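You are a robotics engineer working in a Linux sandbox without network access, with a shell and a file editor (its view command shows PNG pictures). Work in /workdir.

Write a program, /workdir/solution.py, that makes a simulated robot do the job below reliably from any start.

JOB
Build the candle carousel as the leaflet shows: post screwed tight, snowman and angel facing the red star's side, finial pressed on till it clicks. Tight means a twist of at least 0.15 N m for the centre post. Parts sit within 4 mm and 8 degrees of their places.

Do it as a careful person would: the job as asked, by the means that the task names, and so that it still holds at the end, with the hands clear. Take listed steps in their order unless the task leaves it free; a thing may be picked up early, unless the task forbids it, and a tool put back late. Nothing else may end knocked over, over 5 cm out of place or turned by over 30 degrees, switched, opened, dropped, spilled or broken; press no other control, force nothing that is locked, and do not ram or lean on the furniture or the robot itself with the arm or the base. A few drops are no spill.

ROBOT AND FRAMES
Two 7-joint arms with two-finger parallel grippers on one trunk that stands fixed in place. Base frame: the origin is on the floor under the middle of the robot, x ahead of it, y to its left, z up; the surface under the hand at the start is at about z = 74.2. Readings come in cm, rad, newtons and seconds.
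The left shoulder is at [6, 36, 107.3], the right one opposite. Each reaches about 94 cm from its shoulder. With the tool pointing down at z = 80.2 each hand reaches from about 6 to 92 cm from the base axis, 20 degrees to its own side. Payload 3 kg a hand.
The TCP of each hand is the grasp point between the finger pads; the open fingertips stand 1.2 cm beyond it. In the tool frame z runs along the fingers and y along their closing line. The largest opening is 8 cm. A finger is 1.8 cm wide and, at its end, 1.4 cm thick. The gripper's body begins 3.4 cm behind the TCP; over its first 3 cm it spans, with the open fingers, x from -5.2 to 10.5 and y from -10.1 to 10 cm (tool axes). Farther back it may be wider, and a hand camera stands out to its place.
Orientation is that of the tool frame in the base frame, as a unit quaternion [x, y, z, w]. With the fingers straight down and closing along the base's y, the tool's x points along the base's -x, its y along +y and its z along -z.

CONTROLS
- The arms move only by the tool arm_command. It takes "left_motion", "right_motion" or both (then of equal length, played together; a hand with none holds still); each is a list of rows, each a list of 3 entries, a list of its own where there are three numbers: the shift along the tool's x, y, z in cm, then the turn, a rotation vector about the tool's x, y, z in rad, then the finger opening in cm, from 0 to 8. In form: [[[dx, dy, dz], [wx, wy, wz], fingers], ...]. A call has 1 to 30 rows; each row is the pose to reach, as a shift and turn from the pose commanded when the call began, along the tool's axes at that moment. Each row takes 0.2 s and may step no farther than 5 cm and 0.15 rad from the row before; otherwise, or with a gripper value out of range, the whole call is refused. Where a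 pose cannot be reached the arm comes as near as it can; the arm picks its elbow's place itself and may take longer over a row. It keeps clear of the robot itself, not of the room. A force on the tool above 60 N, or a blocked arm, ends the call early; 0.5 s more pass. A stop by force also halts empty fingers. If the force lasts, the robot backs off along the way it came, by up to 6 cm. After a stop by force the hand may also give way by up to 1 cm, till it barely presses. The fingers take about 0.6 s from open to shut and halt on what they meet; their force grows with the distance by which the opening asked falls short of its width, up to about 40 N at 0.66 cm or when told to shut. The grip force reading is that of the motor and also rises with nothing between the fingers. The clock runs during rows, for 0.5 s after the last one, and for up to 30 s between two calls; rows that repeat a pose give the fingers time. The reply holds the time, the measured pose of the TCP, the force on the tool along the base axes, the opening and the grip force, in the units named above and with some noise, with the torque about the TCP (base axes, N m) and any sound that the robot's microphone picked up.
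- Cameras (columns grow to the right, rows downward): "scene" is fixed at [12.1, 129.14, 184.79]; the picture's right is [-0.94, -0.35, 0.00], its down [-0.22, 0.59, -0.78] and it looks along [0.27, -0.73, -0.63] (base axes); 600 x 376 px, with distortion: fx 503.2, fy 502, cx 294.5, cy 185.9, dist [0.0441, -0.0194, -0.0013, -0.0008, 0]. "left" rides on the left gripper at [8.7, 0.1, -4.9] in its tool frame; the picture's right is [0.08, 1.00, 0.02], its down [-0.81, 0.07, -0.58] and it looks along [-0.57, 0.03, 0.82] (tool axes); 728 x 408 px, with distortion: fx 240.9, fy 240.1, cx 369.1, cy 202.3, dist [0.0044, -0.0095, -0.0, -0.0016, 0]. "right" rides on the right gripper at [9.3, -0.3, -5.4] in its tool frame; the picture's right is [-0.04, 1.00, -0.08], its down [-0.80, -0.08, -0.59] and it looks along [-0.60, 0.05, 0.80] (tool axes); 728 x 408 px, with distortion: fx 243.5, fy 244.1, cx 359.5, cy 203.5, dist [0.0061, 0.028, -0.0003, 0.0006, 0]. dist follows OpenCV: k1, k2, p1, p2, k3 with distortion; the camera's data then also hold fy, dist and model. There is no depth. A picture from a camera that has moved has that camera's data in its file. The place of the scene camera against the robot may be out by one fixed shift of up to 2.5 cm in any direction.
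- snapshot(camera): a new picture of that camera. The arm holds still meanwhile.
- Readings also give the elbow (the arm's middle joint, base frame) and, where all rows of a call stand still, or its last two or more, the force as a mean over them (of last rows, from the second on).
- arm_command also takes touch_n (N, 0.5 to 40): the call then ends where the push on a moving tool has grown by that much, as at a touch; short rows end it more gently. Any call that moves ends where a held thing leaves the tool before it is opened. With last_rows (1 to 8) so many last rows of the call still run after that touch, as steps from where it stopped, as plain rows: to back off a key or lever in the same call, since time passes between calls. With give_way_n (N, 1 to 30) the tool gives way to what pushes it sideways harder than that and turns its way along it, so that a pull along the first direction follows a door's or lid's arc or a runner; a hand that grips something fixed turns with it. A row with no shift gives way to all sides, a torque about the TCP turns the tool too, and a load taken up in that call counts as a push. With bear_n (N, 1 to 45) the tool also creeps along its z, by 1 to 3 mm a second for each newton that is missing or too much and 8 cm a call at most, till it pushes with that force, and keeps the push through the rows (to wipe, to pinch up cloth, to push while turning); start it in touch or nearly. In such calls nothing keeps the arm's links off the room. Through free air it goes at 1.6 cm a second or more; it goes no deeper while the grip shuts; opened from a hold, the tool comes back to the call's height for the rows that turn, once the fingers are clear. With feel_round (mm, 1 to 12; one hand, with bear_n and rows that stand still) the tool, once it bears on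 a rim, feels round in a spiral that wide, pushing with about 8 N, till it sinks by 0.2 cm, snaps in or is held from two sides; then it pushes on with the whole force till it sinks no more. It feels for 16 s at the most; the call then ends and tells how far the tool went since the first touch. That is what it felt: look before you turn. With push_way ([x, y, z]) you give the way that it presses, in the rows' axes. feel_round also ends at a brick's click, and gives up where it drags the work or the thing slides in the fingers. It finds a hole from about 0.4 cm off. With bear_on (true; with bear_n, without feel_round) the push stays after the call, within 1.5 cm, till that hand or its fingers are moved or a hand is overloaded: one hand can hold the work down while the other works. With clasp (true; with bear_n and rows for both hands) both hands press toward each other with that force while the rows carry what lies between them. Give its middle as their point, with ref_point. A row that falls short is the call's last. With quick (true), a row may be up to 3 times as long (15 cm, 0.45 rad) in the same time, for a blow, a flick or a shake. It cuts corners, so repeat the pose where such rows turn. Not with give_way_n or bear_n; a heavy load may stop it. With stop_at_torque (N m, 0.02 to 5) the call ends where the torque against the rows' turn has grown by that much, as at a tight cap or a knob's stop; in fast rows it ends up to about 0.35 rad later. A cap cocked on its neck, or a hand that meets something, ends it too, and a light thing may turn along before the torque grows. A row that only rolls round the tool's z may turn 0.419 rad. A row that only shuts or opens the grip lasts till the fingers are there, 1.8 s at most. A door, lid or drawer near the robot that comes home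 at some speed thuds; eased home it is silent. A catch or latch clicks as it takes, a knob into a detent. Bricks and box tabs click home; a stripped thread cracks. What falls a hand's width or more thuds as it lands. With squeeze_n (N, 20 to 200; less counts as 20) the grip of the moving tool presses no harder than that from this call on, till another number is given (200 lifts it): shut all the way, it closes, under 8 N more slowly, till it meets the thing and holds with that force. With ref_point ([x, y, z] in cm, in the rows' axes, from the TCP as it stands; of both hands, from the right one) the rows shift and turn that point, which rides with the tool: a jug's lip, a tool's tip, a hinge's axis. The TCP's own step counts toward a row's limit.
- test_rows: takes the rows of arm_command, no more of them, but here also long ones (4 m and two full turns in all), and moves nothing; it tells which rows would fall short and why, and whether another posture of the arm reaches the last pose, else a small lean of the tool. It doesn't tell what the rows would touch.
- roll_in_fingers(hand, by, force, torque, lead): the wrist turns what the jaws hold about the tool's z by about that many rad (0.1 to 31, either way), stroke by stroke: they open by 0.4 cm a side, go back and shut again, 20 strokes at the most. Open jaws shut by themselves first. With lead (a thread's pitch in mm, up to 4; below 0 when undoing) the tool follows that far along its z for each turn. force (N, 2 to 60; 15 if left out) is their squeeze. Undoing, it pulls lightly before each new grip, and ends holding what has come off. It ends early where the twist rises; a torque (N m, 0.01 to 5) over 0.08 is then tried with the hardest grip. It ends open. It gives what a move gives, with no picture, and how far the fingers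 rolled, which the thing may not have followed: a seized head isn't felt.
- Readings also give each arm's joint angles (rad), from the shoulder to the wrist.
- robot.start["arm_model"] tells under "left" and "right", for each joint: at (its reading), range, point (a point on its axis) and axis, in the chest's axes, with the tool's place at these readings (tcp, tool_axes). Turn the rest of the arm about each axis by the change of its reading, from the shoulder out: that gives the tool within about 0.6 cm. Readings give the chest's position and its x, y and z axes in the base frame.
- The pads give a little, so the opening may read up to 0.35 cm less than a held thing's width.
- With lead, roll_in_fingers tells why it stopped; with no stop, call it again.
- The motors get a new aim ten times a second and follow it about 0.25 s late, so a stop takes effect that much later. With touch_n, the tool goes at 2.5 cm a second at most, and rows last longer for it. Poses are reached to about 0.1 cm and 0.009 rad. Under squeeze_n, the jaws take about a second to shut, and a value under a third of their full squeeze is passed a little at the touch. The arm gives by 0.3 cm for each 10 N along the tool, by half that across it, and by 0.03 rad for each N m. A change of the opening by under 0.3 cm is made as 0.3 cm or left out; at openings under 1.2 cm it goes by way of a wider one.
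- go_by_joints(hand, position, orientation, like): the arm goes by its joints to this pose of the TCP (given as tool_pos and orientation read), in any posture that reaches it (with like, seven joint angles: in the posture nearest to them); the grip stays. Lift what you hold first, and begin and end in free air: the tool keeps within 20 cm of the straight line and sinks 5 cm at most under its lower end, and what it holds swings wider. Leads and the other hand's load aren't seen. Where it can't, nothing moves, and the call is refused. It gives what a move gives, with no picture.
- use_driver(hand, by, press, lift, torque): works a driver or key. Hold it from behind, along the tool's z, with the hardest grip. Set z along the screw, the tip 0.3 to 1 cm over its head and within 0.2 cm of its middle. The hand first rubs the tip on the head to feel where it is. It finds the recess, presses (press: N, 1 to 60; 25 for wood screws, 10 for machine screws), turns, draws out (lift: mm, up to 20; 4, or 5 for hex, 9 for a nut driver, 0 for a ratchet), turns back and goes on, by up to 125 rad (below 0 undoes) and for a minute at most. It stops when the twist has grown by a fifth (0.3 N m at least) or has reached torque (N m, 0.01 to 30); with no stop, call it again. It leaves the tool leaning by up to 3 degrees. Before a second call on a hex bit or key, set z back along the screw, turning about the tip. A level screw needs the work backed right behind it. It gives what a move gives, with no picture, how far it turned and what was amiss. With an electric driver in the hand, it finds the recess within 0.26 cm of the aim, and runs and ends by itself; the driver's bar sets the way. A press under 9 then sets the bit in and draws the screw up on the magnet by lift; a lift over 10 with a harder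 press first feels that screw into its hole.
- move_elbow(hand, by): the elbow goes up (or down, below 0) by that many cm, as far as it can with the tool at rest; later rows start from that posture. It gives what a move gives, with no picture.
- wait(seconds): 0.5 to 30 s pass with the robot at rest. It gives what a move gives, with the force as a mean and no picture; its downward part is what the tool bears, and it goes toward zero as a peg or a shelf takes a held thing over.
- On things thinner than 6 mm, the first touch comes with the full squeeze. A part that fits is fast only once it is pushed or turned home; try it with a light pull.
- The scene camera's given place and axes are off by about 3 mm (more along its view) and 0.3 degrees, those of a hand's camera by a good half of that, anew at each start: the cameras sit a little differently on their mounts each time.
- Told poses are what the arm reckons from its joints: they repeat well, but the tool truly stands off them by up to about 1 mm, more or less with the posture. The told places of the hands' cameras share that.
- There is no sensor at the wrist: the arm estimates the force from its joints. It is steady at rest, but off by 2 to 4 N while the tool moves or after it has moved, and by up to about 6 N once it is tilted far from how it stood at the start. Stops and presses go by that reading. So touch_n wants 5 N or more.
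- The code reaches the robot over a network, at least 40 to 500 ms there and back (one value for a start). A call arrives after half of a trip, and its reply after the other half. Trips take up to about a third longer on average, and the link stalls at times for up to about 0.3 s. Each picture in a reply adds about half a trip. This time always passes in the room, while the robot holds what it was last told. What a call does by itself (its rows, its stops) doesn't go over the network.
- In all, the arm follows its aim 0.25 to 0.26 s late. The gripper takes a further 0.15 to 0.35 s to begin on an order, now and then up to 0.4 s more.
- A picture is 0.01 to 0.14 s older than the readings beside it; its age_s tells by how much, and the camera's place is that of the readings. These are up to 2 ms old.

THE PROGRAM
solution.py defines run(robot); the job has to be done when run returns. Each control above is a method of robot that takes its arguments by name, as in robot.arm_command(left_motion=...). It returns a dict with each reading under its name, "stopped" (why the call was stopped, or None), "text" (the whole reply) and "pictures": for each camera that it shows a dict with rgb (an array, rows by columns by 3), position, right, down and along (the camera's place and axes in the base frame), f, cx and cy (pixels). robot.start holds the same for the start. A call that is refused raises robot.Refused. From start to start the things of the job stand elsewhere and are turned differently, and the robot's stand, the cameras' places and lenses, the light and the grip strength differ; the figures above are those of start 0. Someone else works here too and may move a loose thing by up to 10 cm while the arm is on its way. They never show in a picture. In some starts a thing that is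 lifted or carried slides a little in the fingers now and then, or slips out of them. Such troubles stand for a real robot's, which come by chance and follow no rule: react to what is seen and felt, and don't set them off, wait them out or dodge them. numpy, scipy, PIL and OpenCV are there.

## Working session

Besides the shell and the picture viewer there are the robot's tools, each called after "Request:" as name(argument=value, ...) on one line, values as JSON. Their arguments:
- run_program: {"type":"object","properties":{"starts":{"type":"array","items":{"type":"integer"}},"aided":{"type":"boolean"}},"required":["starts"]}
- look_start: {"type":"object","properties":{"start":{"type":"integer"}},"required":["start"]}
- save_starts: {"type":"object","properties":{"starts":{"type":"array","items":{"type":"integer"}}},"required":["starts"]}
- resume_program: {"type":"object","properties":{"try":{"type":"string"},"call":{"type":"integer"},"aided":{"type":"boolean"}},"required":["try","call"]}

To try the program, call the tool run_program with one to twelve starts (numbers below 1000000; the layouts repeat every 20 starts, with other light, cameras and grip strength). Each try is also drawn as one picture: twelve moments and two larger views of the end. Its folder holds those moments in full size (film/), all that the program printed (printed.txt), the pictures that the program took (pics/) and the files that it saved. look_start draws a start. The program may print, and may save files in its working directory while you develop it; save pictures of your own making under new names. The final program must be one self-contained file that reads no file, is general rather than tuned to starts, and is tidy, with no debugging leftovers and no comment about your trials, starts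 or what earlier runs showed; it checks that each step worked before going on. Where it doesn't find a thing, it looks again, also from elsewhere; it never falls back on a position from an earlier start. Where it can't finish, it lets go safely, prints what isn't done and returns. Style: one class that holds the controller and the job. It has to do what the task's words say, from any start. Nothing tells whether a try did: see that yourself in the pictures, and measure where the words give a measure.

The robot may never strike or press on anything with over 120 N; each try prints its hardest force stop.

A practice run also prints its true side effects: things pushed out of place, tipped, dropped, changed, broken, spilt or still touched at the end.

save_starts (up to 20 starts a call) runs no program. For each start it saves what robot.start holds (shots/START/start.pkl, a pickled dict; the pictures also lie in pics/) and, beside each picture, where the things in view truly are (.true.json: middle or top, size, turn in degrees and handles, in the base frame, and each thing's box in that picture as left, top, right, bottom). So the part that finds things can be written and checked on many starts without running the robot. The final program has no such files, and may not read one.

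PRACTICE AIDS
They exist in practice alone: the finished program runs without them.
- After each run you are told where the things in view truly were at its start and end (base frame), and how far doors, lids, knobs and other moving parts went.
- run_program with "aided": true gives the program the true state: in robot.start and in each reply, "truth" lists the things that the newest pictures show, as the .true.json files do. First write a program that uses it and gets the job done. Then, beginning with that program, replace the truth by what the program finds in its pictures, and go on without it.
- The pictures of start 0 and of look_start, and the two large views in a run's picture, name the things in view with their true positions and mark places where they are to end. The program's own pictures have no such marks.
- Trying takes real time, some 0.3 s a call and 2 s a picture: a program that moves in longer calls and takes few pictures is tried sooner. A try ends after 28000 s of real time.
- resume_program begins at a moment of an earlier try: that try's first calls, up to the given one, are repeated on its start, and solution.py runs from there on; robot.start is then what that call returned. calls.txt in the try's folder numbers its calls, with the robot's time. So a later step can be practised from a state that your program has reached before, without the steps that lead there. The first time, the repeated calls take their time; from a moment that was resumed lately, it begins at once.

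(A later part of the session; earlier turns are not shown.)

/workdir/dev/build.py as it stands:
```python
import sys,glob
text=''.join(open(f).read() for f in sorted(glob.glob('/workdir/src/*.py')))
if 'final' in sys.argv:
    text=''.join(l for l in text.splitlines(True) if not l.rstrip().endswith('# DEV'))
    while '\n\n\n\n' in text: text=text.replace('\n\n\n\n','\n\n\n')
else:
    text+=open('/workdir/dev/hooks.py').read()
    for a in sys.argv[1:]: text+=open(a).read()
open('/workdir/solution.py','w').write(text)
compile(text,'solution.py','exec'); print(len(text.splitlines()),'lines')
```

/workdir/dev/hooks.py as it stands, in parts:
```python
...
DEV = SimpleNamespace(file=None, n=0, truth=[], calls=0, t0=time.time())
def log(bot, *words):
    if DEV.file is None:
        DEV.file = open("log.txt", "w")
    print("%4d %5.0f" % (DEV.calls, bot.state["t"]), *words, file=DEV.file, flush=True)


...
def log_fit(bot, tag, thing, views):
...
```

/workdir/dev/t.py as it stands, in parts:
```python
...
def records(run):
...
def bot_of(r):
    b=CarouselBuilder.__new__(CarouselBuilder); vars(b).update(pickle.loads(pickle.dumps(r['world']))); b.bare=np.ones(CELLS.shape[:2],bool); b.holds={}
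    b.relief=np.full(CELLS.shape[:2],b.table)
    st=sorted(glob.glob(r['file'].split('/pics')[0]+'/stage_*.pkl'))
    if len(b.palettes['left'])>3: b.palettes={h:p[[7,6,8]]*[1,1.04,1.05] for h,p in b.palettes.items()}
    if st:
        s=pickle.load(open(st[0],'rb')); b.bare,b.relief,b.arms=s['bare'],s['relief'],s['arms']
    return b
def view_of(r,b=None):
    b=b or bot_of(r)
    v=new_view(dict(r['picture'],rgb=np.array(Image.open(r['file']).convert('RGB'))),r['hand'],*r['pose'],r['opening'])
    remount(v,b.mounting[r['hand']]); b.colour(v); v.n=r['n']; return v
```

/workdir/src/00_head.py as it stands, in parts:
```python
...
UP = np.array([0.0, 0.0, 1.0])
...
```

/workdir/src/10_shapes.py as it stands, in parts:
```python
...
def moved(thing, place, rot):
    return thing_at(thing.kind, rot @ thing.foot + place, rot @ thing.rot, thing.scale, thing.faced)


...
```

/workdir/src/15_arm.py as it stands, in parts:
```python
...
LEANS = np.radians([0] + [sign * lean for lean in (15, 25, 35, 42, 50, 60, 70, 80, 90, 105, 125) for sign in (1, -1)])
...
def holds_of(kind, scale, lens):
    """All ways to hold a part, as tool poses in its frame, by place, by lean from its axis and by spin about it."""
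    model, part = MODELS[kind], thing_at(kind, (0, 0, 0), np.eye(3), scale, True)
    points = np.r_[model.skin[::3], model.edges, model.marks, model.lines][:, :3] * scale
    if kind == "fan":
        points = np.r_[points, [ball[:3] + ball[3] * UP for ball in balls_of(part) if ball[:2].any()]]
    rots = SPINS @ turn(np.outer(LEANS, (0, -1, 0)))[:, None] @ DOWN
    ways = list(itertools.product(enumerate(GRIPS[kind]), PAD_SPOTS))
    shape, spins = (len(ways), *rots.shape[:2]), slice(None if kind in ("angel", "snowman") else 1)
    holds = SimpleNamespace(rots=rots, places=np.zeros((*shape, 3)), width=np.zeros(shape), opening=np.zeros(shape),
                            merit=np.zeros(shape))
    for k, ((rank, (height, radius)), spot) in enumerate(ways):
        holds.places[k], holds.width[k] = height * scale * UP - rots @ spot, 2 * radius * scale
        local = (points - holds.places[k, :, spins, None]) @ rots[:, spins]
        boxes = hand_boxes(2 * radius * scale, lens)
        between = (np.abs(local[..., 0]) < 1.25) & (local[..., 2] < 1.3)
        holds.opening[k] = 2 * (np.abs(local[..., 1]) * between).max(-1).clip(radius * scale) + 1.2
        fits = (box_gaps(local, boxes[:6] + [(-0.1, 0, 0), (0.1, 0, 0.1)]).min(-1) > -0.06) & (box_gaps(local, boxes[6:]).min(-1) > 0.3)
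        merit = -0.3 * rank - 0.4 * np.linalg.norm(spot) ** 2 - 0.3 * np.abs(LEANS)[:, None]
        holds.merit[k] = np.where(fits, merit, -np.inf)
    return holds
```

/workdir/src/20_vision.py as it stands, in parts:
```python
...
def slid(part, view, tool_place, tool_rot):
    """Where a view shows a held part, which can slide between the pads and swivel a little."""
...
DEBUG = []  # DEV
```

```bash
cd /workdir && cat > /tmp/b.py <<'E'
exec(open('/workdir/dev/t.py').read())
R=records('017'); ims=[]
for n,r in R.items():
    if r['world']['held'] is not None and r['world']['held'].kind!='base':
        b=bot_of(r); v=view_of(r,b); DEV.truth=r['truth']
        part=moved(b.held,*r['pose'])
        for off in (0,.5,1.0):
            p=moved(part,off*UP,np.eye(3))
            s=slid(p,v,*r['pose'])
            log_fit(b,'%d off%.1f here%.2f %s'%(n,off,DEBUG[0].match,'SLID' if s is not p else '    '),DEBUG[1],[])
E
python /tmp/b.py | cut -c1-170
```

```text
   75 off0.0 here0.65      post [57.48 31.53 84.7 ] t0 m0.65 p0.74 | err [0.08 0.03 0.2 ] t0
   75 off0.5 here0.55 SLID post [57.48 31.49 84.78] t0 m0.66 p0.75 | err [ 0.08 -0.01  0.28] t0
   75 off1.0 here0.55 SLID post [57.48 31.53 84.69] t0 m0.65 p0.74 | err [0.08 0.03 0.19] t0
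   79 off0.0 here0.54 SLID post [47.07  9.98 88.59] t0 m0.69 p0.71 | err [ 0.17 -0.02  0.09] t0
   79 off0.5 here0.40 SLID post [47.08  9.97 88.56] t0 m0.69 p0.69 | err [ 0.18 -0.03  0.06] t0
   79 off1.0 here0.34 SLID post [47.05  9.99 88.63] t0 m0.68 p0.69 | err [ 0.15 -0.01  0.13] t0
   242 off0.0 here0.60      tree [75.41 -1.23 78.44] t0 m0.61 p0.80 | err [0.11 0.07 0.14] t0
   242 off0.5 here0.21 SLID tree [75.41 -1.23 78.44] t0 m0.60 p0.80 | err [0.11 0.07 0.14] t0
   242 off1.0 here0.17 SLID tree [75.41 -1.23 78.44] t0 m0.60 p0.80 | err [0.11 0.07 0.14] t0
   248 off0.0 here0.55      tree [52.04 10.03 83.4 ] t0 m0.56 p0.78 | err [0.14 0.03 0.1 ] t0
   248 off0.5 here0.21 SLID tree [52.04 10.03 83.39] t0 m0.56 p0.78 | err [0.14 0.03 0.09] t0
   248 off1.0 here0.14 SLID tree [52.04 10.03 83.4 ] t0 m0.56 p0.78 | err [0.14 0.03 0.1 ] t0
   252 off0.0 here0.56      tree [52.03 10.02 83.45] t0 m0.56 p0.80 | err [0.13 0.02 0.15] t0
   252 off0.5 here0.20 SLID tree [52.04 10.01 83.44] t0 m0.56 p0.80 | err [0.14 0.01 0.14] t0
   252 off1.0 here0.16 SLID tree [52.04 10.01 83.43] t0 m0.56 p0.81 | err [0.14 0.01 0.13] t0
   256 off0.0 here0.55      tree [52.02 10.02 83.43] t0 m0.58 p0.77 | err [0.12 0.02 0.13] t0
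   256 off0.5 here0.22 SLID tree [52.01 10.03 83.43] t0 m0.57 p0.77 | err [0.11 0.03 0.13] t0
   256 off1.0 here0.14 SLID tree [52.02 10.02 83.42] t0 m0.57 p0.77 | err [0.12 0.02 0.12] t0
   287 off0.0 here0.11      tree [43.51 31.49 77.51] t0 m0.15 p0.67 | err [ 0.01 -0.11  0.11] t0
   287 off0.5 here0.17      tree [43.51 31.51 78.01] t0 m0.18 p0.62 | err [ 0.01 -0.09  0.61] t0
   287 off1.0 here0.20      tree [43.5  31.57 78.48] t0 m0.21 p0.61 | err [ 0.   -0.03  1.08] t0
   292 off0.0 here0.17      tree [52.12 10.22 82.26] t0 m0.19 p0.72 | err [-0.08  0.02 -1.04] t1
   292 off0.5 here0.23      tree [52.09 10.22 83.9 ] t0 m0.25 p0.68 | err [-0.11  0.02  0.6 ] t1
   292 off1.0 here0.30      tree [52.13 10.21 84.38] t0 m0.30 p0.64 | err [-0.07  0.01  1.08] t1
   450 off0.0 here0.47      angel [69.57 -3.69 78.02] t0 y147.2 m0.48 p0.46 | err [-0.03  0.01  0.12] t1 dy2.2
   450 off0.5 here0.29 SLID angel [69.58 -3.69 78.02] t0 y147.2 m0.49 p0.46 | err [-0.02  0.01  0.12] t1 dy2.2
   450 off1.0 here0.18 SLID angel [69.57 -3.69 78.01] t0 y147.2 m0.48 p0.46 | err [-0.03  0.01  0.11] t1 dy2.2
   455 off0.0 here0.53      angel [46.35  4.24 82.97] t0 y-82.5 m0.55 p0.40 | err [ 0.05 -0.06  0.07] t1 dy2.5
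   455 off0.5 here0.32 SLID angel [46.35  4.24 82.98] t0 y-82.5 m0.55 p0.40 | err [ 0.05 -0.06  0.08] t1 dy2.5
   455 off1.0 here0.18 SLID angel [46.35  4.24 82.97] t0 y-82.5 m0.55 p0.40 | err [ 0.05 -0.06  0.07] t1 dy2.5
   459 off0.0 here0.53      angel [46.22  4.32 83.03] t0 y-82.6 m0.55 p0.43 | err [ 0.02 -0.08  0.13] t1 dy1.4
   459 off0.5 here0.31 SLID angel [46.22  4.32 83.04] t0 y-82.6 m0.55 p0.43 | err [ 0.02 -0.08  0.14] t1 dy1.4
   459 off1.0 here0.18 SLID angel [46.22  4.31 83.05] t0 y-82.6 m0.55 p0.41 | err [ 0.02 -0.09  0.15] t1 dy1.4
   463 off0.0 here0.54      angel [46.27  4.37 83.07] t0 y-82.4 m0.55 p0.40 | err [-0.03 -0.03  0.07] t0 dy1.6
   463 off0.5 here0.31 SLID angel [46.27  4.37 83.07] t0 y-82.4 m0.55 p0.39 | err [-0.03 -0.03  0.07] t0 dy1.6
   463 off1.0 here0.19 SLID angel [46.26  4.38 83.07] t0 y-82.4 m0.54 p0.40 | err [-0.04 -0.02  0.07] t0 dy1.6
   602 off0.0 here0.59      angel [ 50.11 -23.08  77.1 ] t1 y-107.4 m0.62 p0.40 | err [ 0.01 -0.08  0.1 ] t0 dy0.6
   602 off0.5 here0.35 SLID angel [ 50.11 -23.09  77.09] t1 y-107.4 m0.62 p0.40 | err [ 0.01 -0.09  0.09] t0 dy0.6
   602 off1.0 here0.21 SLID angel [ 50.11 -23.09  77.1 ] t1 y-107.4 m0.62 p0.41 | err [ 0.01 -0.09  0.1 ] t0 dy0.6
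   608 off0.0 here0.56      angel [46.22  4.3  82.98] t0 y-82.4 m0.58 p0.45 | err [0.02 0.   0.08] t1 dy0.6
   608 off0.5 here0.37 SLID angel [46.22  4.3  83.  ] t0 y-82.4 m0.57 p0.47 | err [0.02 0.   0.1 ] t1 dy0.6
   608 off1.0 here0.23 SLID angel [46.22  4.31 82.96] t0 y-82.4 m0.58 p0.48 | err [0.02 0.01 0.06] t1 dy0.6
   612 off0.0 here0.58      angel [46.26  4.36 82.9 ] t0 y-83.0 m0.61 p0.48 | err [ 0.06  0.06 -0.  ] t1 dy0.0
   612 off0.5 here0.37 SLID angel [46.26  4.38 82.86] t0 y-83.0 m0.62 p0.46 | err [ 0.06  0.08 -0.04] t1 dy0.0
   612 off1.0 here0.27 SLID angel [46.26  4.36 82.89] t0 y-83.0 m0.61 p0.47 | err [ 0.06  0.06 -0.01] t1 dy0.0
   616 off0.0 here0.58      angel [46.28  4.28 82.92] t0 y-83.0 m0.60 p0.44 | err [ 0.08 -0.02  0.02] t1 dy0.0
   616 off0.5 here0.39 SLID angel [46.28  4.26 82.94] t0 y-83.0 m0.61 p0.45 | err [ 0.08 -0.04  0.04] t1 dy0.0
   616 off1.0 here0.26 SLID angel [46.28  4.23 83.04] t0 y-83.0 m0.60 p0.44 | err [ 0.08 -0.07  0.14] t1 dy0.0
   651 off0.0 here0.00      angel [ 51.4  -24.2   77.02] t0 y-80.2 m0.00 p-0.00 | err [ 0.3  -0.1  -0.08] t6 dy1.8
   651 off0.5 here0.01      angel [ 51.41 -24.17  77.48] t0 y-80.2 m0.00 p-0.01 | err [ 0.31 -0.07  0.38] t6 dy1.8
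   651 off1.0 here0.00      angel [ 51.41 -24.12  78.01] t0 y-80.2 m0.00 p-0.01 | err [ 0.31 -0.02  0.91] t6 dy1.8
   657 off0.0 here0.04      angel [46.29  4.28 82.96] t0 y-82.9 m0.00 p0.00 | err [ 0.29 -0.12 -0.04] t7 dy1.1
   657 off0.5 here0.00      angel [46.29  4.28 83.09] t0 y-82.9 m0.02 p0.00 | err [ 0.29 -0.12  0.09] t7 dy1.1
   657 off1.0 here0.02      angel [46.29  4.29 83.23] t0 y-82.9 m0.02 p0.00 | err [ 0.29 -0.11  0.23] t7 dy1.1
   661 off0.0 here0.03      angel [46.24  4.28 82.99] t0 y-82.9 m0.02 p0.00 | err [ 0.24 -0.12 -0.01] t7 dy1.1
   661 off0.5 here0.03      angel [46.24  4.29 83.11] t0 y-82.9 m0.02 p0.00 | err [ 0.24 -0.11  0.11] t7 dy1.1
   661 off1.0 here0.01      angel [46.24  4.32 83.96] t0 y-82.9 m0.03 p0.01 | err [ 0.24 -0.08  0.96] t7 dy1.1
   665 off0.0 here0.04      angel [46.29  4.3  82.97] t0 y-82.8 m0.02 p0.00 | err [ 0.29 -0.1  -0.03] t7 dy1.2
   665 off0.5 here0.03      angel [46.29  4.3  83.11] t0 y-82.8 m0.01 p0.00 | err [ 0.29 -0.1   0.11] t7 dy1.2
   665 off1.0 here0.02      angel [46.3   4.35 83.91] t0 y-82.8 m0.03 p0.01 | err [ 0.3  -0.05  0.91] t7 dy1.2
   698 off0.0 here0.01      angel [ 51.04 -24.1   77.05] t1 y-84.8 m0.00 p-0.02 | err [ 0.24 -0.1  -0.05] t7 dy2.2
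   698 off0.5 here0.00      angel [ 51.04 -24.1   77.52] t1 y-84.8 m0.00 p-0.02 | err [ 0.24 -0.1   0.42] t7 dy2.2
   698 off1.0 here0.00      angel [ 51.05 -24.06  78.04] t1 y-84.8 m0.00 p-0.01 | err [ 0.25 -0.06  0.94] t7 dy2.2
   704 off0.0 here0.00      angel [46.18  4.23 81.59] t1 y-83.1 m0.02 p0.00 | err [ 0.38  0.03 -1.41] t9 dy1.9
   704 off0.5 here0.00      angel [46.18  4.22 81.4 ] t1 y-83.1 m0.02 p0.00 | err [ 0.38  0.02 -1.6 ] t9 dy1.9
   704 off1.0 here0.01      angel [46.19  4.26 81.88] t0 y-83.1 m0.02 p0.00 | err [ 0.39  0.06 -1.12] t9 dy1.9
   708 off0.0 here0.00      angel [46.29  4.35 82.82] t0 y-83.1 m0.00 p-0.00 | err [ 0.39  0.05 -0.08] t9 dy1.9
   708 off0.5 here0.00      angel [46.29  4.38 83.31] t0 y-83.1 m0.00 p-0.00 | err [0.39 0.08 0.41] t9 dy1.9
   708 off1.0 here0.00      angel [46.3   4.43 83.84] t0 y-83.1 m0.00 p-0.00 | err [0.4  0.13 0.94] t9 dy1.9
   712 off0.0 here0.00      angel [46.3   4.22 81.95] t1 y-83.2 m0.01 p0.00 | err [ 0.3   0.02 -1.05] t9 dy1.8
   712 off0.5 here0.00      angel [46.3   4.21 81.76] t1 y-83.2 m0.02 p0.00 | err [ 0.3   0.01 -1.24] t9 dy1.8
   712 off1.0 here0.00      angel [46.3   4.22 81.9 ] t1 y-83.2 m0.01 p0.00 | err [ 0.3   0.02 -1.1 ] t9 dy1.8
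   745 off0.0 here0.00      angel [ 50.87 -24.45  77.05] t0 y-85.0 m0.00 p-0.08 | err [ 0.27 -0.05 -0.05] t7 dy-0.0
   745 off0.5 here0.00      angel [ 50.87 -24.44  77.51] t0 y-85.0 m0.00 p-0.09 | err [ 0.27 -0.04  0.41] t7 dy-0.0
   745 off1.0 here0.00      angel [ 50.87 -24.41  78.03] t0 y-85.0 m0.00 p-0.07 | err [ 0.27 -0.01  0.93] t7 dy-0.0
   751 off0.0 here0.03      angel [46.22  4.17 82.36] t0 y-83.2 m0.04 p0.01 | err [ 0.32 -0.13 -0.74] t7 dy-0.2
   751 off0.5 here0.01      angel [46.22  4.16 82.16] t0 y-83.2 m0.04 p0.01 | err [ 0.32 -0.14 -0.94] t7 dy-0.2
   751 off1.0 here0.00      angel [46.22  4.17 82.32] t0 y-83.2 m0.05 p0.01 | err [ 0.32 -0.13 -0.78] t7 dy-0.2
   755 off0.0 here0.02      angel [46.25  4.28 82.86] t0 y-83.1 m0.01 p0.00 | err [ 0.25 -0.02 -0.14] t7 dy-0.1
   755 off0.5 here0.01      angel [46.25  4.28 82.7 ] t0 y-83.1 m0.01 p0.00 | err [ 0.25 -0.02 -0.3 ] t7 dy-0.1
   755 off1.0 here0.00      angel [46.26  4.3  83.14] t0 y-83.1 m0.03 p0.01 | err [ 0.26 -0.    0.14] t7 dy-0.1
   759 off0.0 here0.02      angel [46.25  4.29 82.95] t0 y-83.2 m0.00 p0.00 | err [ 0.25 -0.01 -0.15] t7 dy-0.2
   759 off0.5 here0.01      angel [46.25  4.31 83.38] t0 y-83.2 m0.00 p0.00 | err [0.25 0.01 0.28] t7 dy-0.2
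   759 off1.0 here0.00      angel [46.25  4.33 83.89] t0 y-83.2 m0.00 p0.00 | err [0.25 0.03 0.79] t7 dy-0.2
```

```bash
cd /workdir && python - <<'E'
p='src/15_arm.py'; s=open(p).read()
s=s.replace("- 0.3 * np.abs(LEANS)[:, None]","- (0.3 * np.abs(LEANS) + 3 * (-0.6 - LEANS).clip(0))[:, None]")
open(p,'w').write(s)
E
python dev/build.py
```

```text
1692 lines
```

Request:
run_program(starts=[15,20,22,25,28,37], aided=true)

```text
start 15: the program ran to its end; ended at 1137 s after 353 calls; force stops 0; side effects: none; picture: runs/018_start15/film.png
truly, at the start (base frame, cm): carousel base middle [70.6, 15.1, 75.8], turned -95.0 degrees; fan wheel middle [69.3, 42.0, 76.2], turned 132.0 degrees; wooden tree middle [75.3, -1.3, 78.3], turned -33.0 degrees; wooden snowman middle [60.1, -7.1, 78.1], turned 92.0 degrees; wooden angel middle [69.6, -3.8, 77.9], turned 145.0 degrees; thin candle middle [64.6, -14.0, 78.3], turned 16.0 degrees; thin candle middle [69.9, -9.3, 78.3], turned 96.0 degrees; thin candle middle [74.9, -12.1, 78.3], turned 149.0 degrees; thin candle middle [80.7, -7.7, 78.3], turned 94.0 degrees; centre post middle [57.4, 31.5, 84.5], turned 57.0 degrees; brass finial middle [55.2, 37.5, 75.8], turned -110.0 degrees; candle board middle [71.3, -7.5, 74.9], turned -69.0 degrees; fan board middle [67.1, 37.8, 75.3], turned -87.0 degrees
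truly, at the end (base frame, cm): carousel base middle [46.3, 9.4, 75.8], turned -63.0 degrees; fan wheel middle [69.3, 42.0, 76.2], turned 132.0 degrees; wooden tree middle [51.1, 11.8, 79.9], turned -96.0 degrees; wooden snowman middle [60.1, -7.1, 78.1], turned 92.0 degrees; wooden angel middle [69.6, -3.8, 77.9], turned 145.0 degrees; thin candle middle [64.6, -14.0, 78.3], turned 16.0 degrees; thin candle middle [69.9, -9.3, 78.3], turned 96.0 degrees; thin candle middle [74.9, -12.1, 78.3], turned 149.0 degrees; thin candle middle [80.7, -7.7, 78.3], turned 94.0 degrees; centre post middle [46.3, 9.4, 86.5], turned -162.0 degrees; brass finial middle [55.0, 37.6, 75.8], turned -174.0 degrees
Trouble: the angel has moved.
Trouble: the angel has moved.
Trouble: the angel has moved.
Trouble: the angel has moved.
Trouble: the angel has moved.
Trouble: the angel has moved.
Giving up: it failed too often.
Not done: angel, snowman, candle, candle, candle, candle, fan, finial.

start 20: the program ran to its end; ended at 542 s after 125 calls; force stops 0; side effects: none; picture: runs/018_start20/film.png
truly, at the start (base frame, cm): carousel base middle [65.9, 4.7, 76.1], turned -100.0 degrees; fan wheel middle [69.9, 33.9, 76.5], turned -68.0 degrees; wooden tree middle [68.4, -14.1, 78.5], turned -25.0 degrees; wooden snowman middle [61.7, -16.5, 78.3], turned 113.0 degrees; wooden angel middle [61.3, -31.3, 75.4], turned -11.0 degrees; thin candle middle [51.9, -19.8, 78.5], turned 57.0 degrees; thin candle middle [59.2, -19.9, 78.5], turned 46.0 degrees; thin candle middle [66.0, -19.3, 78.5], turned -147.0 degrees; thin candle middle [69.6, -18.9, 78.5], turned 108.0 degrees; centre post middle [56.2, 29.8, 84.3], turned 106.0 degrees; brass finial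 middle [56.0, 38.8, 76.1], turned 26.0 degrees; fan board middle [66.0, 34.3, 75.6], turned -95.0 degrees; candle board middle [62.3, -16.8, 75.3], turned -96.0 degrees
truly, at the end (base frame, cm): carousel base middle [46.5, 1.5, 76.1], turned -96.0 degrees; fan wheel middle [69.9, 33.9, 76.5], turned -68.0 degrees; wooden tree middle [68.4, -14.1, 78.5], turned -25.0 degrees; wooden snowman middle [61.7, -16.5, 78.3], turned 113.0 degrees; wooden angel middle [61.3, -31.3, 75.4], turned -11.0 degrees; thin candle middle [51.9, -19.8, 78.5], turned 57.0 degrees; thin candle middle [59.2, -19.9, 78.5], turned 46.0 degrees; thin candle middle [66.0, -19.3, 78.5], turned -147.0 degrees; thin candle middle [69.6, -18.9, 78.5], turned 108.0 degrees; centre post middle [46.5, 1.5, 86.1], turned 48.0 degrees; brass finial middle [56.3, 38.3, 76.1], turned -53.0 degrees; candle board middle [62.3, -16.8, 75.3], turned -96.0 degrees; fan board middle [66.0, 34.3, 75.6], turned -95.0 degrees
Trouble: there is no free way for the arm.
Trouble: there is no free way for the arm.
Trouble: there is no free way for the arm.
Trouble: there is no free way for the arm.
Trouble: there is no free way for the arm.
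Trouble: there is no free way for the arm.
Giving up: it failed too often.
While clearing the hands: there is no free way for the arm.
Not done: post, tree, angel, snowman, candle, candle, candle, candle, fan, finial.

start 22: the program ran to its end; ended at 958 s after 369 calls; force stops 0; side effects: none; picture: runs/018_start22/film.png
truly, at the start (base frame, cm): carousel base middle [65.3, 3.5, 75.1], turned -103.0 degrees; fan wheel middle [66.6, 31.5, 75.5], turned 18.0 degrees; wooden tree middle [73.6, -15.7, 77.4], turned -134.0 degrees; wooden snowman middle [60.4, -17.9, 77.2], turned 51.0 degrees; wooden angel middle [67.8, -7.3, 75.5], turned 2.0 degrees; thin candle middle [57.1, -20.4, 77.4], turned 28.0 degrees; thin candle middle [62.7, -23.4, 77.4], turned -38.0 degrees; thin candle middle [69.8, -19.9, 77.4], turned 80.0 degrees; thin candle middle [75.4, -19.3, 77.4], turned -110.0 degrees; centre post middle [51.4, 23.3, 83.1], turned -7.0 degrees; brass finial middle [46.2, 30.3, 74.3], turned 129.0 degrees; fan board middle [62.7, 29.5, 74.7], turned -90.0 degrees; candle board middle [66.3, -18.2, 74.3], turned -89.0 degrees
truly, at the end (base frame, cm): carousel base middle [44.9, -0.5, 75.1], turned -59.0 degrees; fan wheel middle [66.6, 31.5, 75.5], turned 18.0 degrees; wooden tree middle [49.1, 2.0, 78.8], turned 91.0 degrees; wooden snowman middle [60.4, -17.9, 77.2], turned 51.0 degrees; wooden angel middle [46.2, -4.8, 78.5], turned -63.0 degrees; thin candle middle [57.1, -20.4, 77.4], turned 28.0 degrees; thin candle middle [62.7, -23.4, 77.4], turned -38.0 degrees; thin candle middle [69.8, -19.9, 77.4], turned 80.0 degrees; thin candle middle [75.4, -19.3, 77.4], turned -110.0 degrees; centre post middle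 [44.9, -0.5, 84.9], turned 92.0 degrees; brass finial middle [46.2, 30.3, 74.3], turned 129.0 degrees
Trouble: there is no free way for the arm.
Trouble: the snowman has moved.
Trouble: the snowman has moved.
Trouble: the snowman has moved.
Trouble: the snowman has moved.
Trouble: the snowman has moved.
Giving up: it failed too often.
Not done: snowman, candle, candle, candle, candle, fan, finial.

start 25: the program ran to its end; ended at 1534 s after 507 calls; force stops 0; side effects: none; picture: runs/018_start25/film.png
truly, at the start (base frame, cm): carousel base middle [70.7, -2.0, 75.3], turned -93.0 degrees; fan wheel middle [74.0, 25.4, 75.7], turned -16.0 degrees; wooden tree middle [53.1, -15.0, 77.8], turned 47.0 degrees; wooden snowman middle [80.3, -15.6, 75.9], turned 88.0 degrees; wooden angel middle [65.6, -17.0, 77.4], turned -7.0 degrees; thin candle middle [54.5, -22.8, 77.8], turned -54.0 degrees; thin candle middle [61.1, -25.4, 77.8], turned 18.0 degrees; thin candle middle [64.6, -27.5, 77.8], turned 21.0 degrees; thin candle middle [73.7, -24.0, 77.8], turned 98.0 degrees; centre post middle [59.0, 23.3, 84.0], turned -149.0 degrees; brass finial middle [58.3, 28.9, 75.3], turned 81.0 degrees; fan board middle [70.1, 26.3, 74.8], turned -104.0 degrees; candle board middle [64.0, -21.9, 74.4], turned -91.0 degrees; carousel leaflet middle [94.9, 0.6, 86.0], turned -102.0 degrees
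truly, at the end (base frame, cm): carousel base middle [46.7, 5.1, 75.3], turned -73.0 degrees; fan wheel middle [74.0, 25.4, 75.7], turned -16.0 degrees; wooden tree middle [51.8, 6.6, 79.4], turned -29.0 degrees; wooden snowman middle [42.0, -24.8, 74.8], turned -5.0 degrees; wooden angel middle [46.9, 0.1, 79.0], turned -72.0 degrees; thin candle middle [54.5, -22.8, 77.8], turned -54.0 degrees; thin candle middle [61.1, -25.4, 77.8], turned 18.0 degrees; thin candle middle [64.6, -27.5, 77.8], turned 21.0 degrees; thin candle middle [73.7, -24.0, 77.8], turned 98.0 degrees; centre post middle [46.7, 5.1, 85.9], turned -50.0 degrees; brass finial middle [58.5, 28.8, 75.3], turned 17.0 degrees
Trouble: go_by_joints was refused: it found no way there; nothing moved.
Trouble: go_by_joints was refused: it found no way there; nothing moved.
Trouble: go_by_joints was refused: it found no way there; nothing moved.
Trouble: go_by_joints was refused: it found no way there; nothing moved.
Trouble: go_by_joints was refused: it found no way there; nothing moved.
Trouble: go_by_joints was refused: it found no way there; nothing moved.
Giving up: it failed too often.
Not done: snowman, candle, candle, candle, candle, fan, finial.

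start 28: the program ran to its end; ended at 960 s after 314 calls; force stops 0; side effects: cc base hangs over the edge; picture: runs/018_start28/film.png
truly, at the start (base frame, cm): carousel base middle [58.7, 18.9, 76.0], turned 177.0 degrees; fan wheel middle [65.8, 44.6, 76.4], turned -159.0 degrees; wooden tree middle [55.1, 2.8, 77.6], turned -79.0 degrees; wooden snowman middle [67.2, -0.6, 78.3], turned -144.0 degrees; wooden angel middle [64.6, -9.0, 78.1], turned -161.0 degrees; thin candle middle [63.3, -6.3, 78.5], turned -110.0 degrees; thin candle middle [67.1, -6.3, 78.5], turned -56.0 degrees; thin candle middle [72.5, -4.8, 78.5], turned -135.0 degrees; thin candle middle [76.3, -4.9, 78.5], turned -147.0 degrees; centre post middle [52.5, 38.0, 84.5], turned 14.0 degrees; brass finial middle [54.0, 54.8, 75.1], turned 38.0 degrees; candle board middle [68.8, -2.2, 75.1], turned -74.0 degrees; fan board middle [61.8, 44.3, 75.5], turned -85.0 degrees
truly, at the end (base frame, cm): carousel base middle [33.7, -3.3, 76.0], turned -42.0 degrees; fan wheel middle [65.8, 44.6, 76.4], turned -159.0 degrees; wooden tree middle [37.2, 0.5, 80.0], turned -122.0 degrees; wooden snowman middle [67.2, -0.6, 78.3], turned -144.0 degrees; wooden angel middle [64.6, -9.0, 78.1], turned -161.0 degrees; thin candle middle [63.3, -6.3, 78.5], turned -110.0 degrees; thin candle middle [67.1, -6.3, 78.5], turned -56.0 degrees; thin candle middle [72.5, -4.8, 78.5], turned -135.0 degrees; thin candle middle [76.3, -4.9, 78.5], turned -147.0 degrees; centre post middle [33.7, -3.3, 86.4], turned 124.0 degrees; brass finial middle [54.0, 54.8, 75.1], turned 38.0 degrees; fan board middle [61.8, 44.3, 75.5], turned -85.0 degrees
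Trouble: the angel has moved.
Trouble: the angel has moved.
Trouble: the angel has moved.
Trouble: the angel has moved.
Trouble: the angel has moved.
Trouble: the angel has moved.
Giving up: it failed too often.
Not done: angel, snowman, candle, candle, candle, candle, fan, finial.

start 37: the program ran to its end; ended at 1327 s after 426 calls; force stops 0; side effects: none; picture: runs/018_start37/film.png
truly, at the start (base frame, cm): carousel base middle [66.1, 7.4, 76.3], turned -90.0 degrees; fan wheel middle [64.2, 32.7, 76.6], turned 40.0 degrees; wooden tree middle [64.5, -27.3, 75.8], turned 156.0 degrees; wooden snowman middle [74.3, -11.2, 78.5], turned 20.0 degrees; wooden angel middle [52.0, -10.0, 77.4], turned -61.0 degrees; thin candle middle [56.0, -19.3, 78.7], turned -110.0 degrees; thin candle middle [62.9, -18.0, 78.7], turned 78.0 degrees; thin candle middle [67.1, -20.2, 78.7], turned 42.0 degrees; thin candle middle [72.7, -20.1, 78.7], turned -134.0 degrees; centre post middle [54.7, 26.0, 84.4], turned -46.0 degrees; brass finial middle [48.4, 29.6, 75.5], turned -151.0 degrees; fan board middle [61.8, 34.1, 75.8], turned -70.0 degrees; carousel leaflet middle [89.1, 6.6, 88.5], turned -87.0 degrees; candle board middle [65.7, -14.7, 75.5], turned -92.0 degrees
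truly, at the end (base frame, cm): carousel base middle [40.9, 9.6, 76.3], turned -42.0 degrees; fan wheel middle [64.2, 32.7, 76.6], turned 40.0 degrees; wooden tree middle [44.1, 13.3, 80.1], turned 97.0 degrees; wooden snowman middle [74.3, -11.2, 78.5], turned 20.0 degrees; wooden angel middle [43.4, 5.7, 79.7], turned -46.0 degrees; thin candle middle [56.0, -19.3, 78.7], turned -110.0 degrees; thin candle middle [62.9, -18.0, 78.7], turned 78.0 degrees; thin candle middle [67.1, -20.2, 78.7], turned 42.0 degrees; thin candle middle [72.7, -20.1, 78.7], turned -134.0 degrees; centre post middle [40.9, 9.6, 86.2], turned -120.0 degrees; brass finial middle [48.4, 29.6, 75.5], turned -151.0 degrees; fan board middle [61.8, 34.1, 75.8], turned -70.0 degrees
Trouble: go_by_joints was refused: it found no way there; nothing moved.
Trouble: the snowman has moved.
Trouble: the snowman has moved.
Trouble: the snowman has moved.
Trouble: the snowman has moved.
Trouble: the snowman has moved.
Trouble: the snowman has moved.
Giving up: it failed too often.
Not done: snowman, candle, candle, candle, candle, fan, finial.
```

```bash
cd /workdir; for s in 15 20 22 25 28 37; do tail -1 runs/018_start$s/log.txt; done; grep -h "pregrasp" runs/018_start*/log.txt | grep -E "angel|snowman" | cut -c1-150 | awk 'NR%2'
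```

```text
 353  1137 STAGE 2 real 788 cpu 72
 125   542 STAGE 0 real 445 cpu 26
 369   958 STAGE 3 real 725 cpu 79
 501  1534 STAGE 3 real 1110 cpu 129
 314   960 STAGE 2 real 707 cpu 63
 425  1327 STAGE 3 real 921 cpu 90
 200   713    pregrasp d0.10 angel [69.6  -3.67 77.9 ] t0 y151.3 m0.00 p-0.00 c1.10 | err [ 0.    0.13 -0.  ] t0 dy6.3
 261   879    pregrasp d0.10 angel [69.62 -3.68 77.87] t0 y152.5 m0.08 p0.02 c0.26 | err [ 0.02  0.12 -0.03] t0 dy7.5
 322  1049    pregrasp d0.11 angel [69.61 -3.67 77.88] t0 y152.8 m0.00 p-0.02 c0.32 | err [ 0.01  0.13 -0.02] t0 dy7.8
  45    91    pregrasp d0.03 angel [67.85 -7.22 75.46] t69 y-0.2 m0.56 p0.87 c0.18 | err [ 0.05  0.08 -0.04] t68
 247   726    pregrasp d0.24 angel [46.21 -5.08 78.46] t0 y-53.3 m0.55 p0.73 c0.79 | err [ 0.11 -0.28 -0.04] t0 dy-0.3
 307   842    pregrasp d0.04 snowman [ 60.47 -17.9   77.25] t0 y51.0 m0.00 p-0.05 c1.46 | err [0.07 0.   0.05] t0 dy0.0
 347   917    pregrasp d0.06 snowman [ 60.5  -17.9   77.31] t0 y49.0 m0.00 p-0.04 c1.18 | err [0.1  0.   0.11] t0 dy-2.0
 199   761    pregrasp d0.09 angel [ 65.58 -17.07  77.31] t0 y-8.1 m0.58 p0.66 c1.20 | err [-0.02 -0.07 -0.09] t0 dy-1.1
 282   968    pregrasp d0.08 snowman [ 48.23 -34.12  74.65] t95 y-169.2 m0.55 p0.34 c0.02 | err [ 0.03 -0.02 -0.15] t98
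 345  1130    pregrasp d0.20 snowman [ 42.18 -25.31  74.66] t95 y-8.2 m0.47 p0.49 c0.37 | err [-0.02 -0.31 -0.14] t98
 417  1314    pregrasp d0.10 snowman [ 41.92 -24.59  74.67] t98 y-8.0 m0.58 p0.55 c0.30 | err [-0.08  0.01 -0.13] t98
 490  1508    pregrasp d0.23 snowman [ 42.2  -24.66  74.67] t95 y-4.4 m0.54 p0.59 c0.16 | err [ 0.1   0.04 -0.13] t98
 231   797    pregrasp d0.07 angel [64.64 -9.08 78.13] t0 y-159.9 m0.00 p-0.10 c1.05 | err [ 0.04 -0.08  0.03] t0 dy1.1
 271   875    pregrasp d0.08 angel [64.63 -9.07 78.13] t0 y-159.9 m0.00 p-0.09 c1.06 | err [ 0.03 -0.07  0.03] t0 dy1.1
 311   953    pregrasp d0.07 angel [64.62 -9.06 78.13] t0 y-160.2 m0.00 p-0.09 c1.04 | err [ 0.02 -0.06  0.03] t0 dy0.8
 264   912    pregrasp d0.23 angel [43.56  5.56 79.83] t0 y-50.7 m0.61 p0.70 c1.11 | err [ 0.16 -0.24  0.13] t0 dy2.3
 317  1030    pregrasp d0.07 snowman [ 74.26 -11.28  78.62] t0 y19.0 m0.00 p-0.12 c0.98 | err [-0.04 -0.08  0.12] t0 dy-1.0
 359  1146    pregrasp d0.09 snowman [ 74.27 -11.31  78.61] t0 y18.0 m0.00 p-0.07 c1.00 | err [-0.03 -0.11  0.11] t0 dy-2.0
 401  1262    pregrasp d0.06 snowman [ 74.25 -11.28  78.62] t0 y18.0 m0.00 p-0.09 c0.92 | err [-0.05 -0.08  0.12] t0 dy-2.0
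```

```bash
cd /workdir && cat > dev/lg.sh <<'E'
#!/bin/bash
# lg.sh RUN FROM TO
awk -v a=${2:-0} -v b=${3:-9999} '$1>=a && $1<=b' /workdir/runs/$1/log.txt | grep -v -E "believed|inspect2|  touch |stock" | sed -E 's/ +/ /g; s/\[ /[/g; s/ \]/]/g' | cut -c1-${4:-150}
E
chmod +x dev/lg.sh; dev/lg.sh 018_start20 0 999 200
```

```text
 37 61 track base [65.76 4.63 76.31] t0 y-100.0 m0.52 p0.85 | err [-0.14 -0.07 0.21] t0 dy-0.0
 37 61 survey base [65.79 4.7 76.2] t0 y-99.9 m0.52 p0.79 | err [-0.11 -0. 0.1] t0 dy0.1
 41 81 track base [65.83 4.75 76.2] t0 y-100.1 m0.52 p0.87 | err [-0.07 0.05 0.1] t0 dy-0.1
 41 81 grasp base left way 1 lean 0 score 4.23
 44 87 pregrasp d0.07 base [65.9 4.74 76.2] t0 y-100.1 m0.49 p0.82 | err [0. 0.04 0.1] t0 dy-0.1
 47 94 width 0.66 0.73 off [0.03 0.06 -0.05]
 52 103 lowered [0.01 0.04 0.03] [-0.7, -0.5, -4.1] True
 59 116 track base [46.03 0.97 76.2] t0 y-17.8 m0.52 p0.84 | err [0.03 -0.03 0.1] t0 dy0.2
 59 116 STAGE 0 real 98 cpu 17
 67 133 inspect3 post [56.17 29.81 84.39] t0 m0.63 p0.71 | err [-0.03 0.01 0.09] t0
 67 133 mount post [10.14 28.84 -1.63] False 0.0
 67 133 grasp post left way 0 lean 0 score 4.4
 70 141 pregrasp d0.06 post [56.15 29.87 84.39] t0 m0.59 p0.78 | err [-0.05 0.07 0.09] t0
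 73 148 width 0.47 0.48 off [0.03 -0.02 0.02]
 78 155 inhand here m0.53 post [46.14 1. 89.27] t0 m0.54 p0.73 | err [0.14 -0.1 0.07] t0
 78 155 track base [46. 1.04 76.2] t0 y-17.5 m0.51 p0.72 | err [0. 0.04 0.1] t0 dy0.5
 81 161 lowered [-0.03 0.02 1.3] [0.0, -0.2, 0.6] True
 84 166 lowered [-0.02 -0.08 1.29] [-1.5, -0.3, 1.8] True
 87 171 lowered [-0.02 0.04 0.8] [-0.7, -1.1, 1.6] True
 88 223 . roll_in_fingers fingers rolled: 16.005 strokes: 6
 89 223 track base [46.02 1.02 76.2] t0 y-20.4 m0.51 p0.88 | err [0.02 -0.08 0.1] t0 dy-0.4
 90 251 . roll_in_fingers fingers rolled: 4.992 strokes: 3
 91 251 track base [46.13 1.29 76.2] t0 y-22.2 m0.45 p0.74 | err [0.03 -0.01 0.1] t0 dy-0.2
 92 259 . roll_in_fingers fingers rolled: 1.606 strokes: 2
 93 259 track base [46.18 0.91 76.2] t0 y-25.1 m0.50 p0.90 | err [-0.02 -0.09 0.1] t0 dy-0.1
 94 280 . roll_in_fingers fingers rolled: 1.606 strokes: 2
 95 280 track base [46.26 1.37 76.2] t0 y-29.8 m0.47 p0.73 | err [-0.04 -0.03 0.1] t0 dy0.2
 96 301 . roll_in_fingers fingers rolled: 1.606 strokes: 3
 97 301 track base [46.19 1.7 76.2] t0 y-33.9 m0.47 p0.81 | err [-0.01 0. 0.1] t0 dy0.1
 98 316 . roll_in_fingers fingers rolled: 1.606 strokes: 2
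 99 316 track base [46.34 1.54 76.2] t0 y-36.2 m0.45 p0.70 | err [-0.06 -0.06 0.1] t0 dy-0.2
 100 336 . roll_in_fingers fingers rolled: 1.606 strokes: 3
 101 336 track base [46.53 1.58 76.2] t0 y-40.3 m0.48 p0.83 | err [0.03 -0.02 0.1] t0 dy0.7
 102 351 . roll_in_fingers fingers rolled: 1.606 strokes: 2
 103 351 track base [46.6 1.5 76.2] t0 y-45.0 m0.46 p0.69 | err [-0.1 -0. 0.1] t0 dy0.0
 104 372 . roll_in_fingers fingers rolled: 1.606 strokes: 3
 105 372 track base [46.57 1.61 76.2] t0 y-48.3 m0.46 p0.84 | err [-0.03 0.01 0.1] t0 dy-0.3
 106 387 . roll_in_fingers fingers rolled: 1.606 strokes: 2
 107 387 track base [46.63 1.41 76.2] t0 y-50.2 m0.46 p0.73 | err [-0.07 -0.09 0.1] t0 dy-0.2
 108 404 . roll_in_fingers fingers rolled: 2.601 strokes: 2
 109 404 track base [46.58 1.52 76.2] t0 y-56.7 m0.47 p0.77 | err [-0.02 -0.08 0.1] t0 dy-0.7
 110 419 . roll_in_fingers fingers rolled: 2.601 strokes: 2
 111 419 track base [46.62 1.35 76.2] t0 y-61.9 m0.48 p0.92 | err [-0.08 -0.05 0.1] t0 dy0.1
 112 442 . roll_in_fingers fingers rolled: 2.601 strokes: 3
 113 442 track base [46.53 1.55 76.2] t0 y-66.2 m0.47 p0.68 | err [0.03 -0.05 0.1] t0 dy-0.2
 114 458 . roll_in_fingers fingers rolled: 2.601 strokes: 2
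 115 458 track base [46.46 1.54 76.2] t0 y-70.4 m0.49 p0.90 | err [-0.04 -0.06 0.1] t0 dy-0.4
 116 482 . roll_in_fingers fingers rolled: 2.601 strokes: 3
 117 482 track base [46.29 1.71 76.2] t0 y-76.2 m0.46 p0.74 | err [-0.01 -0.09 0.1] t0 dy0.8
 118 498 . roll_in_fingers fingers rolled: 2.601 strokes: 2
 119 498 track base [46.46 1.58 76.2] t0 y-84.0 m0.46 p0.74 | err [-0.04 -0.02 0.1] t0 dy0.0
 120 522 . roll_in_fingers fingers rolled: 2.601 strokes: 3
 121 522 track base [46.47 1.46 76.2] t0 y-89.4 m0.45 p0.84 | err [-0.03 -0.04 0.1] t0 dy0.6
 122 538 . roll_in_fingers fingers rolled: 2.601 strokes: 2
 123 538 track base [46.45 1.48 76.2] t0 y-95.9 m0.47 p0.70 | err [-0.05 -0.02 0.1] t0 dy0.1
 125 542 TROUBLE there is no free way for the arm
 125 542 TROUBLE there is no free way for the arm
 125 542 TROUBLE there is no free way for the arm
 125 542 TROUBLE there is no free way for the arm
 125 542 TROUBLE there is no free way for the arm
 125 542 TROUBLE there is no free way for the arm
 125 542 STAGE 0 real 445 cpu 26
```

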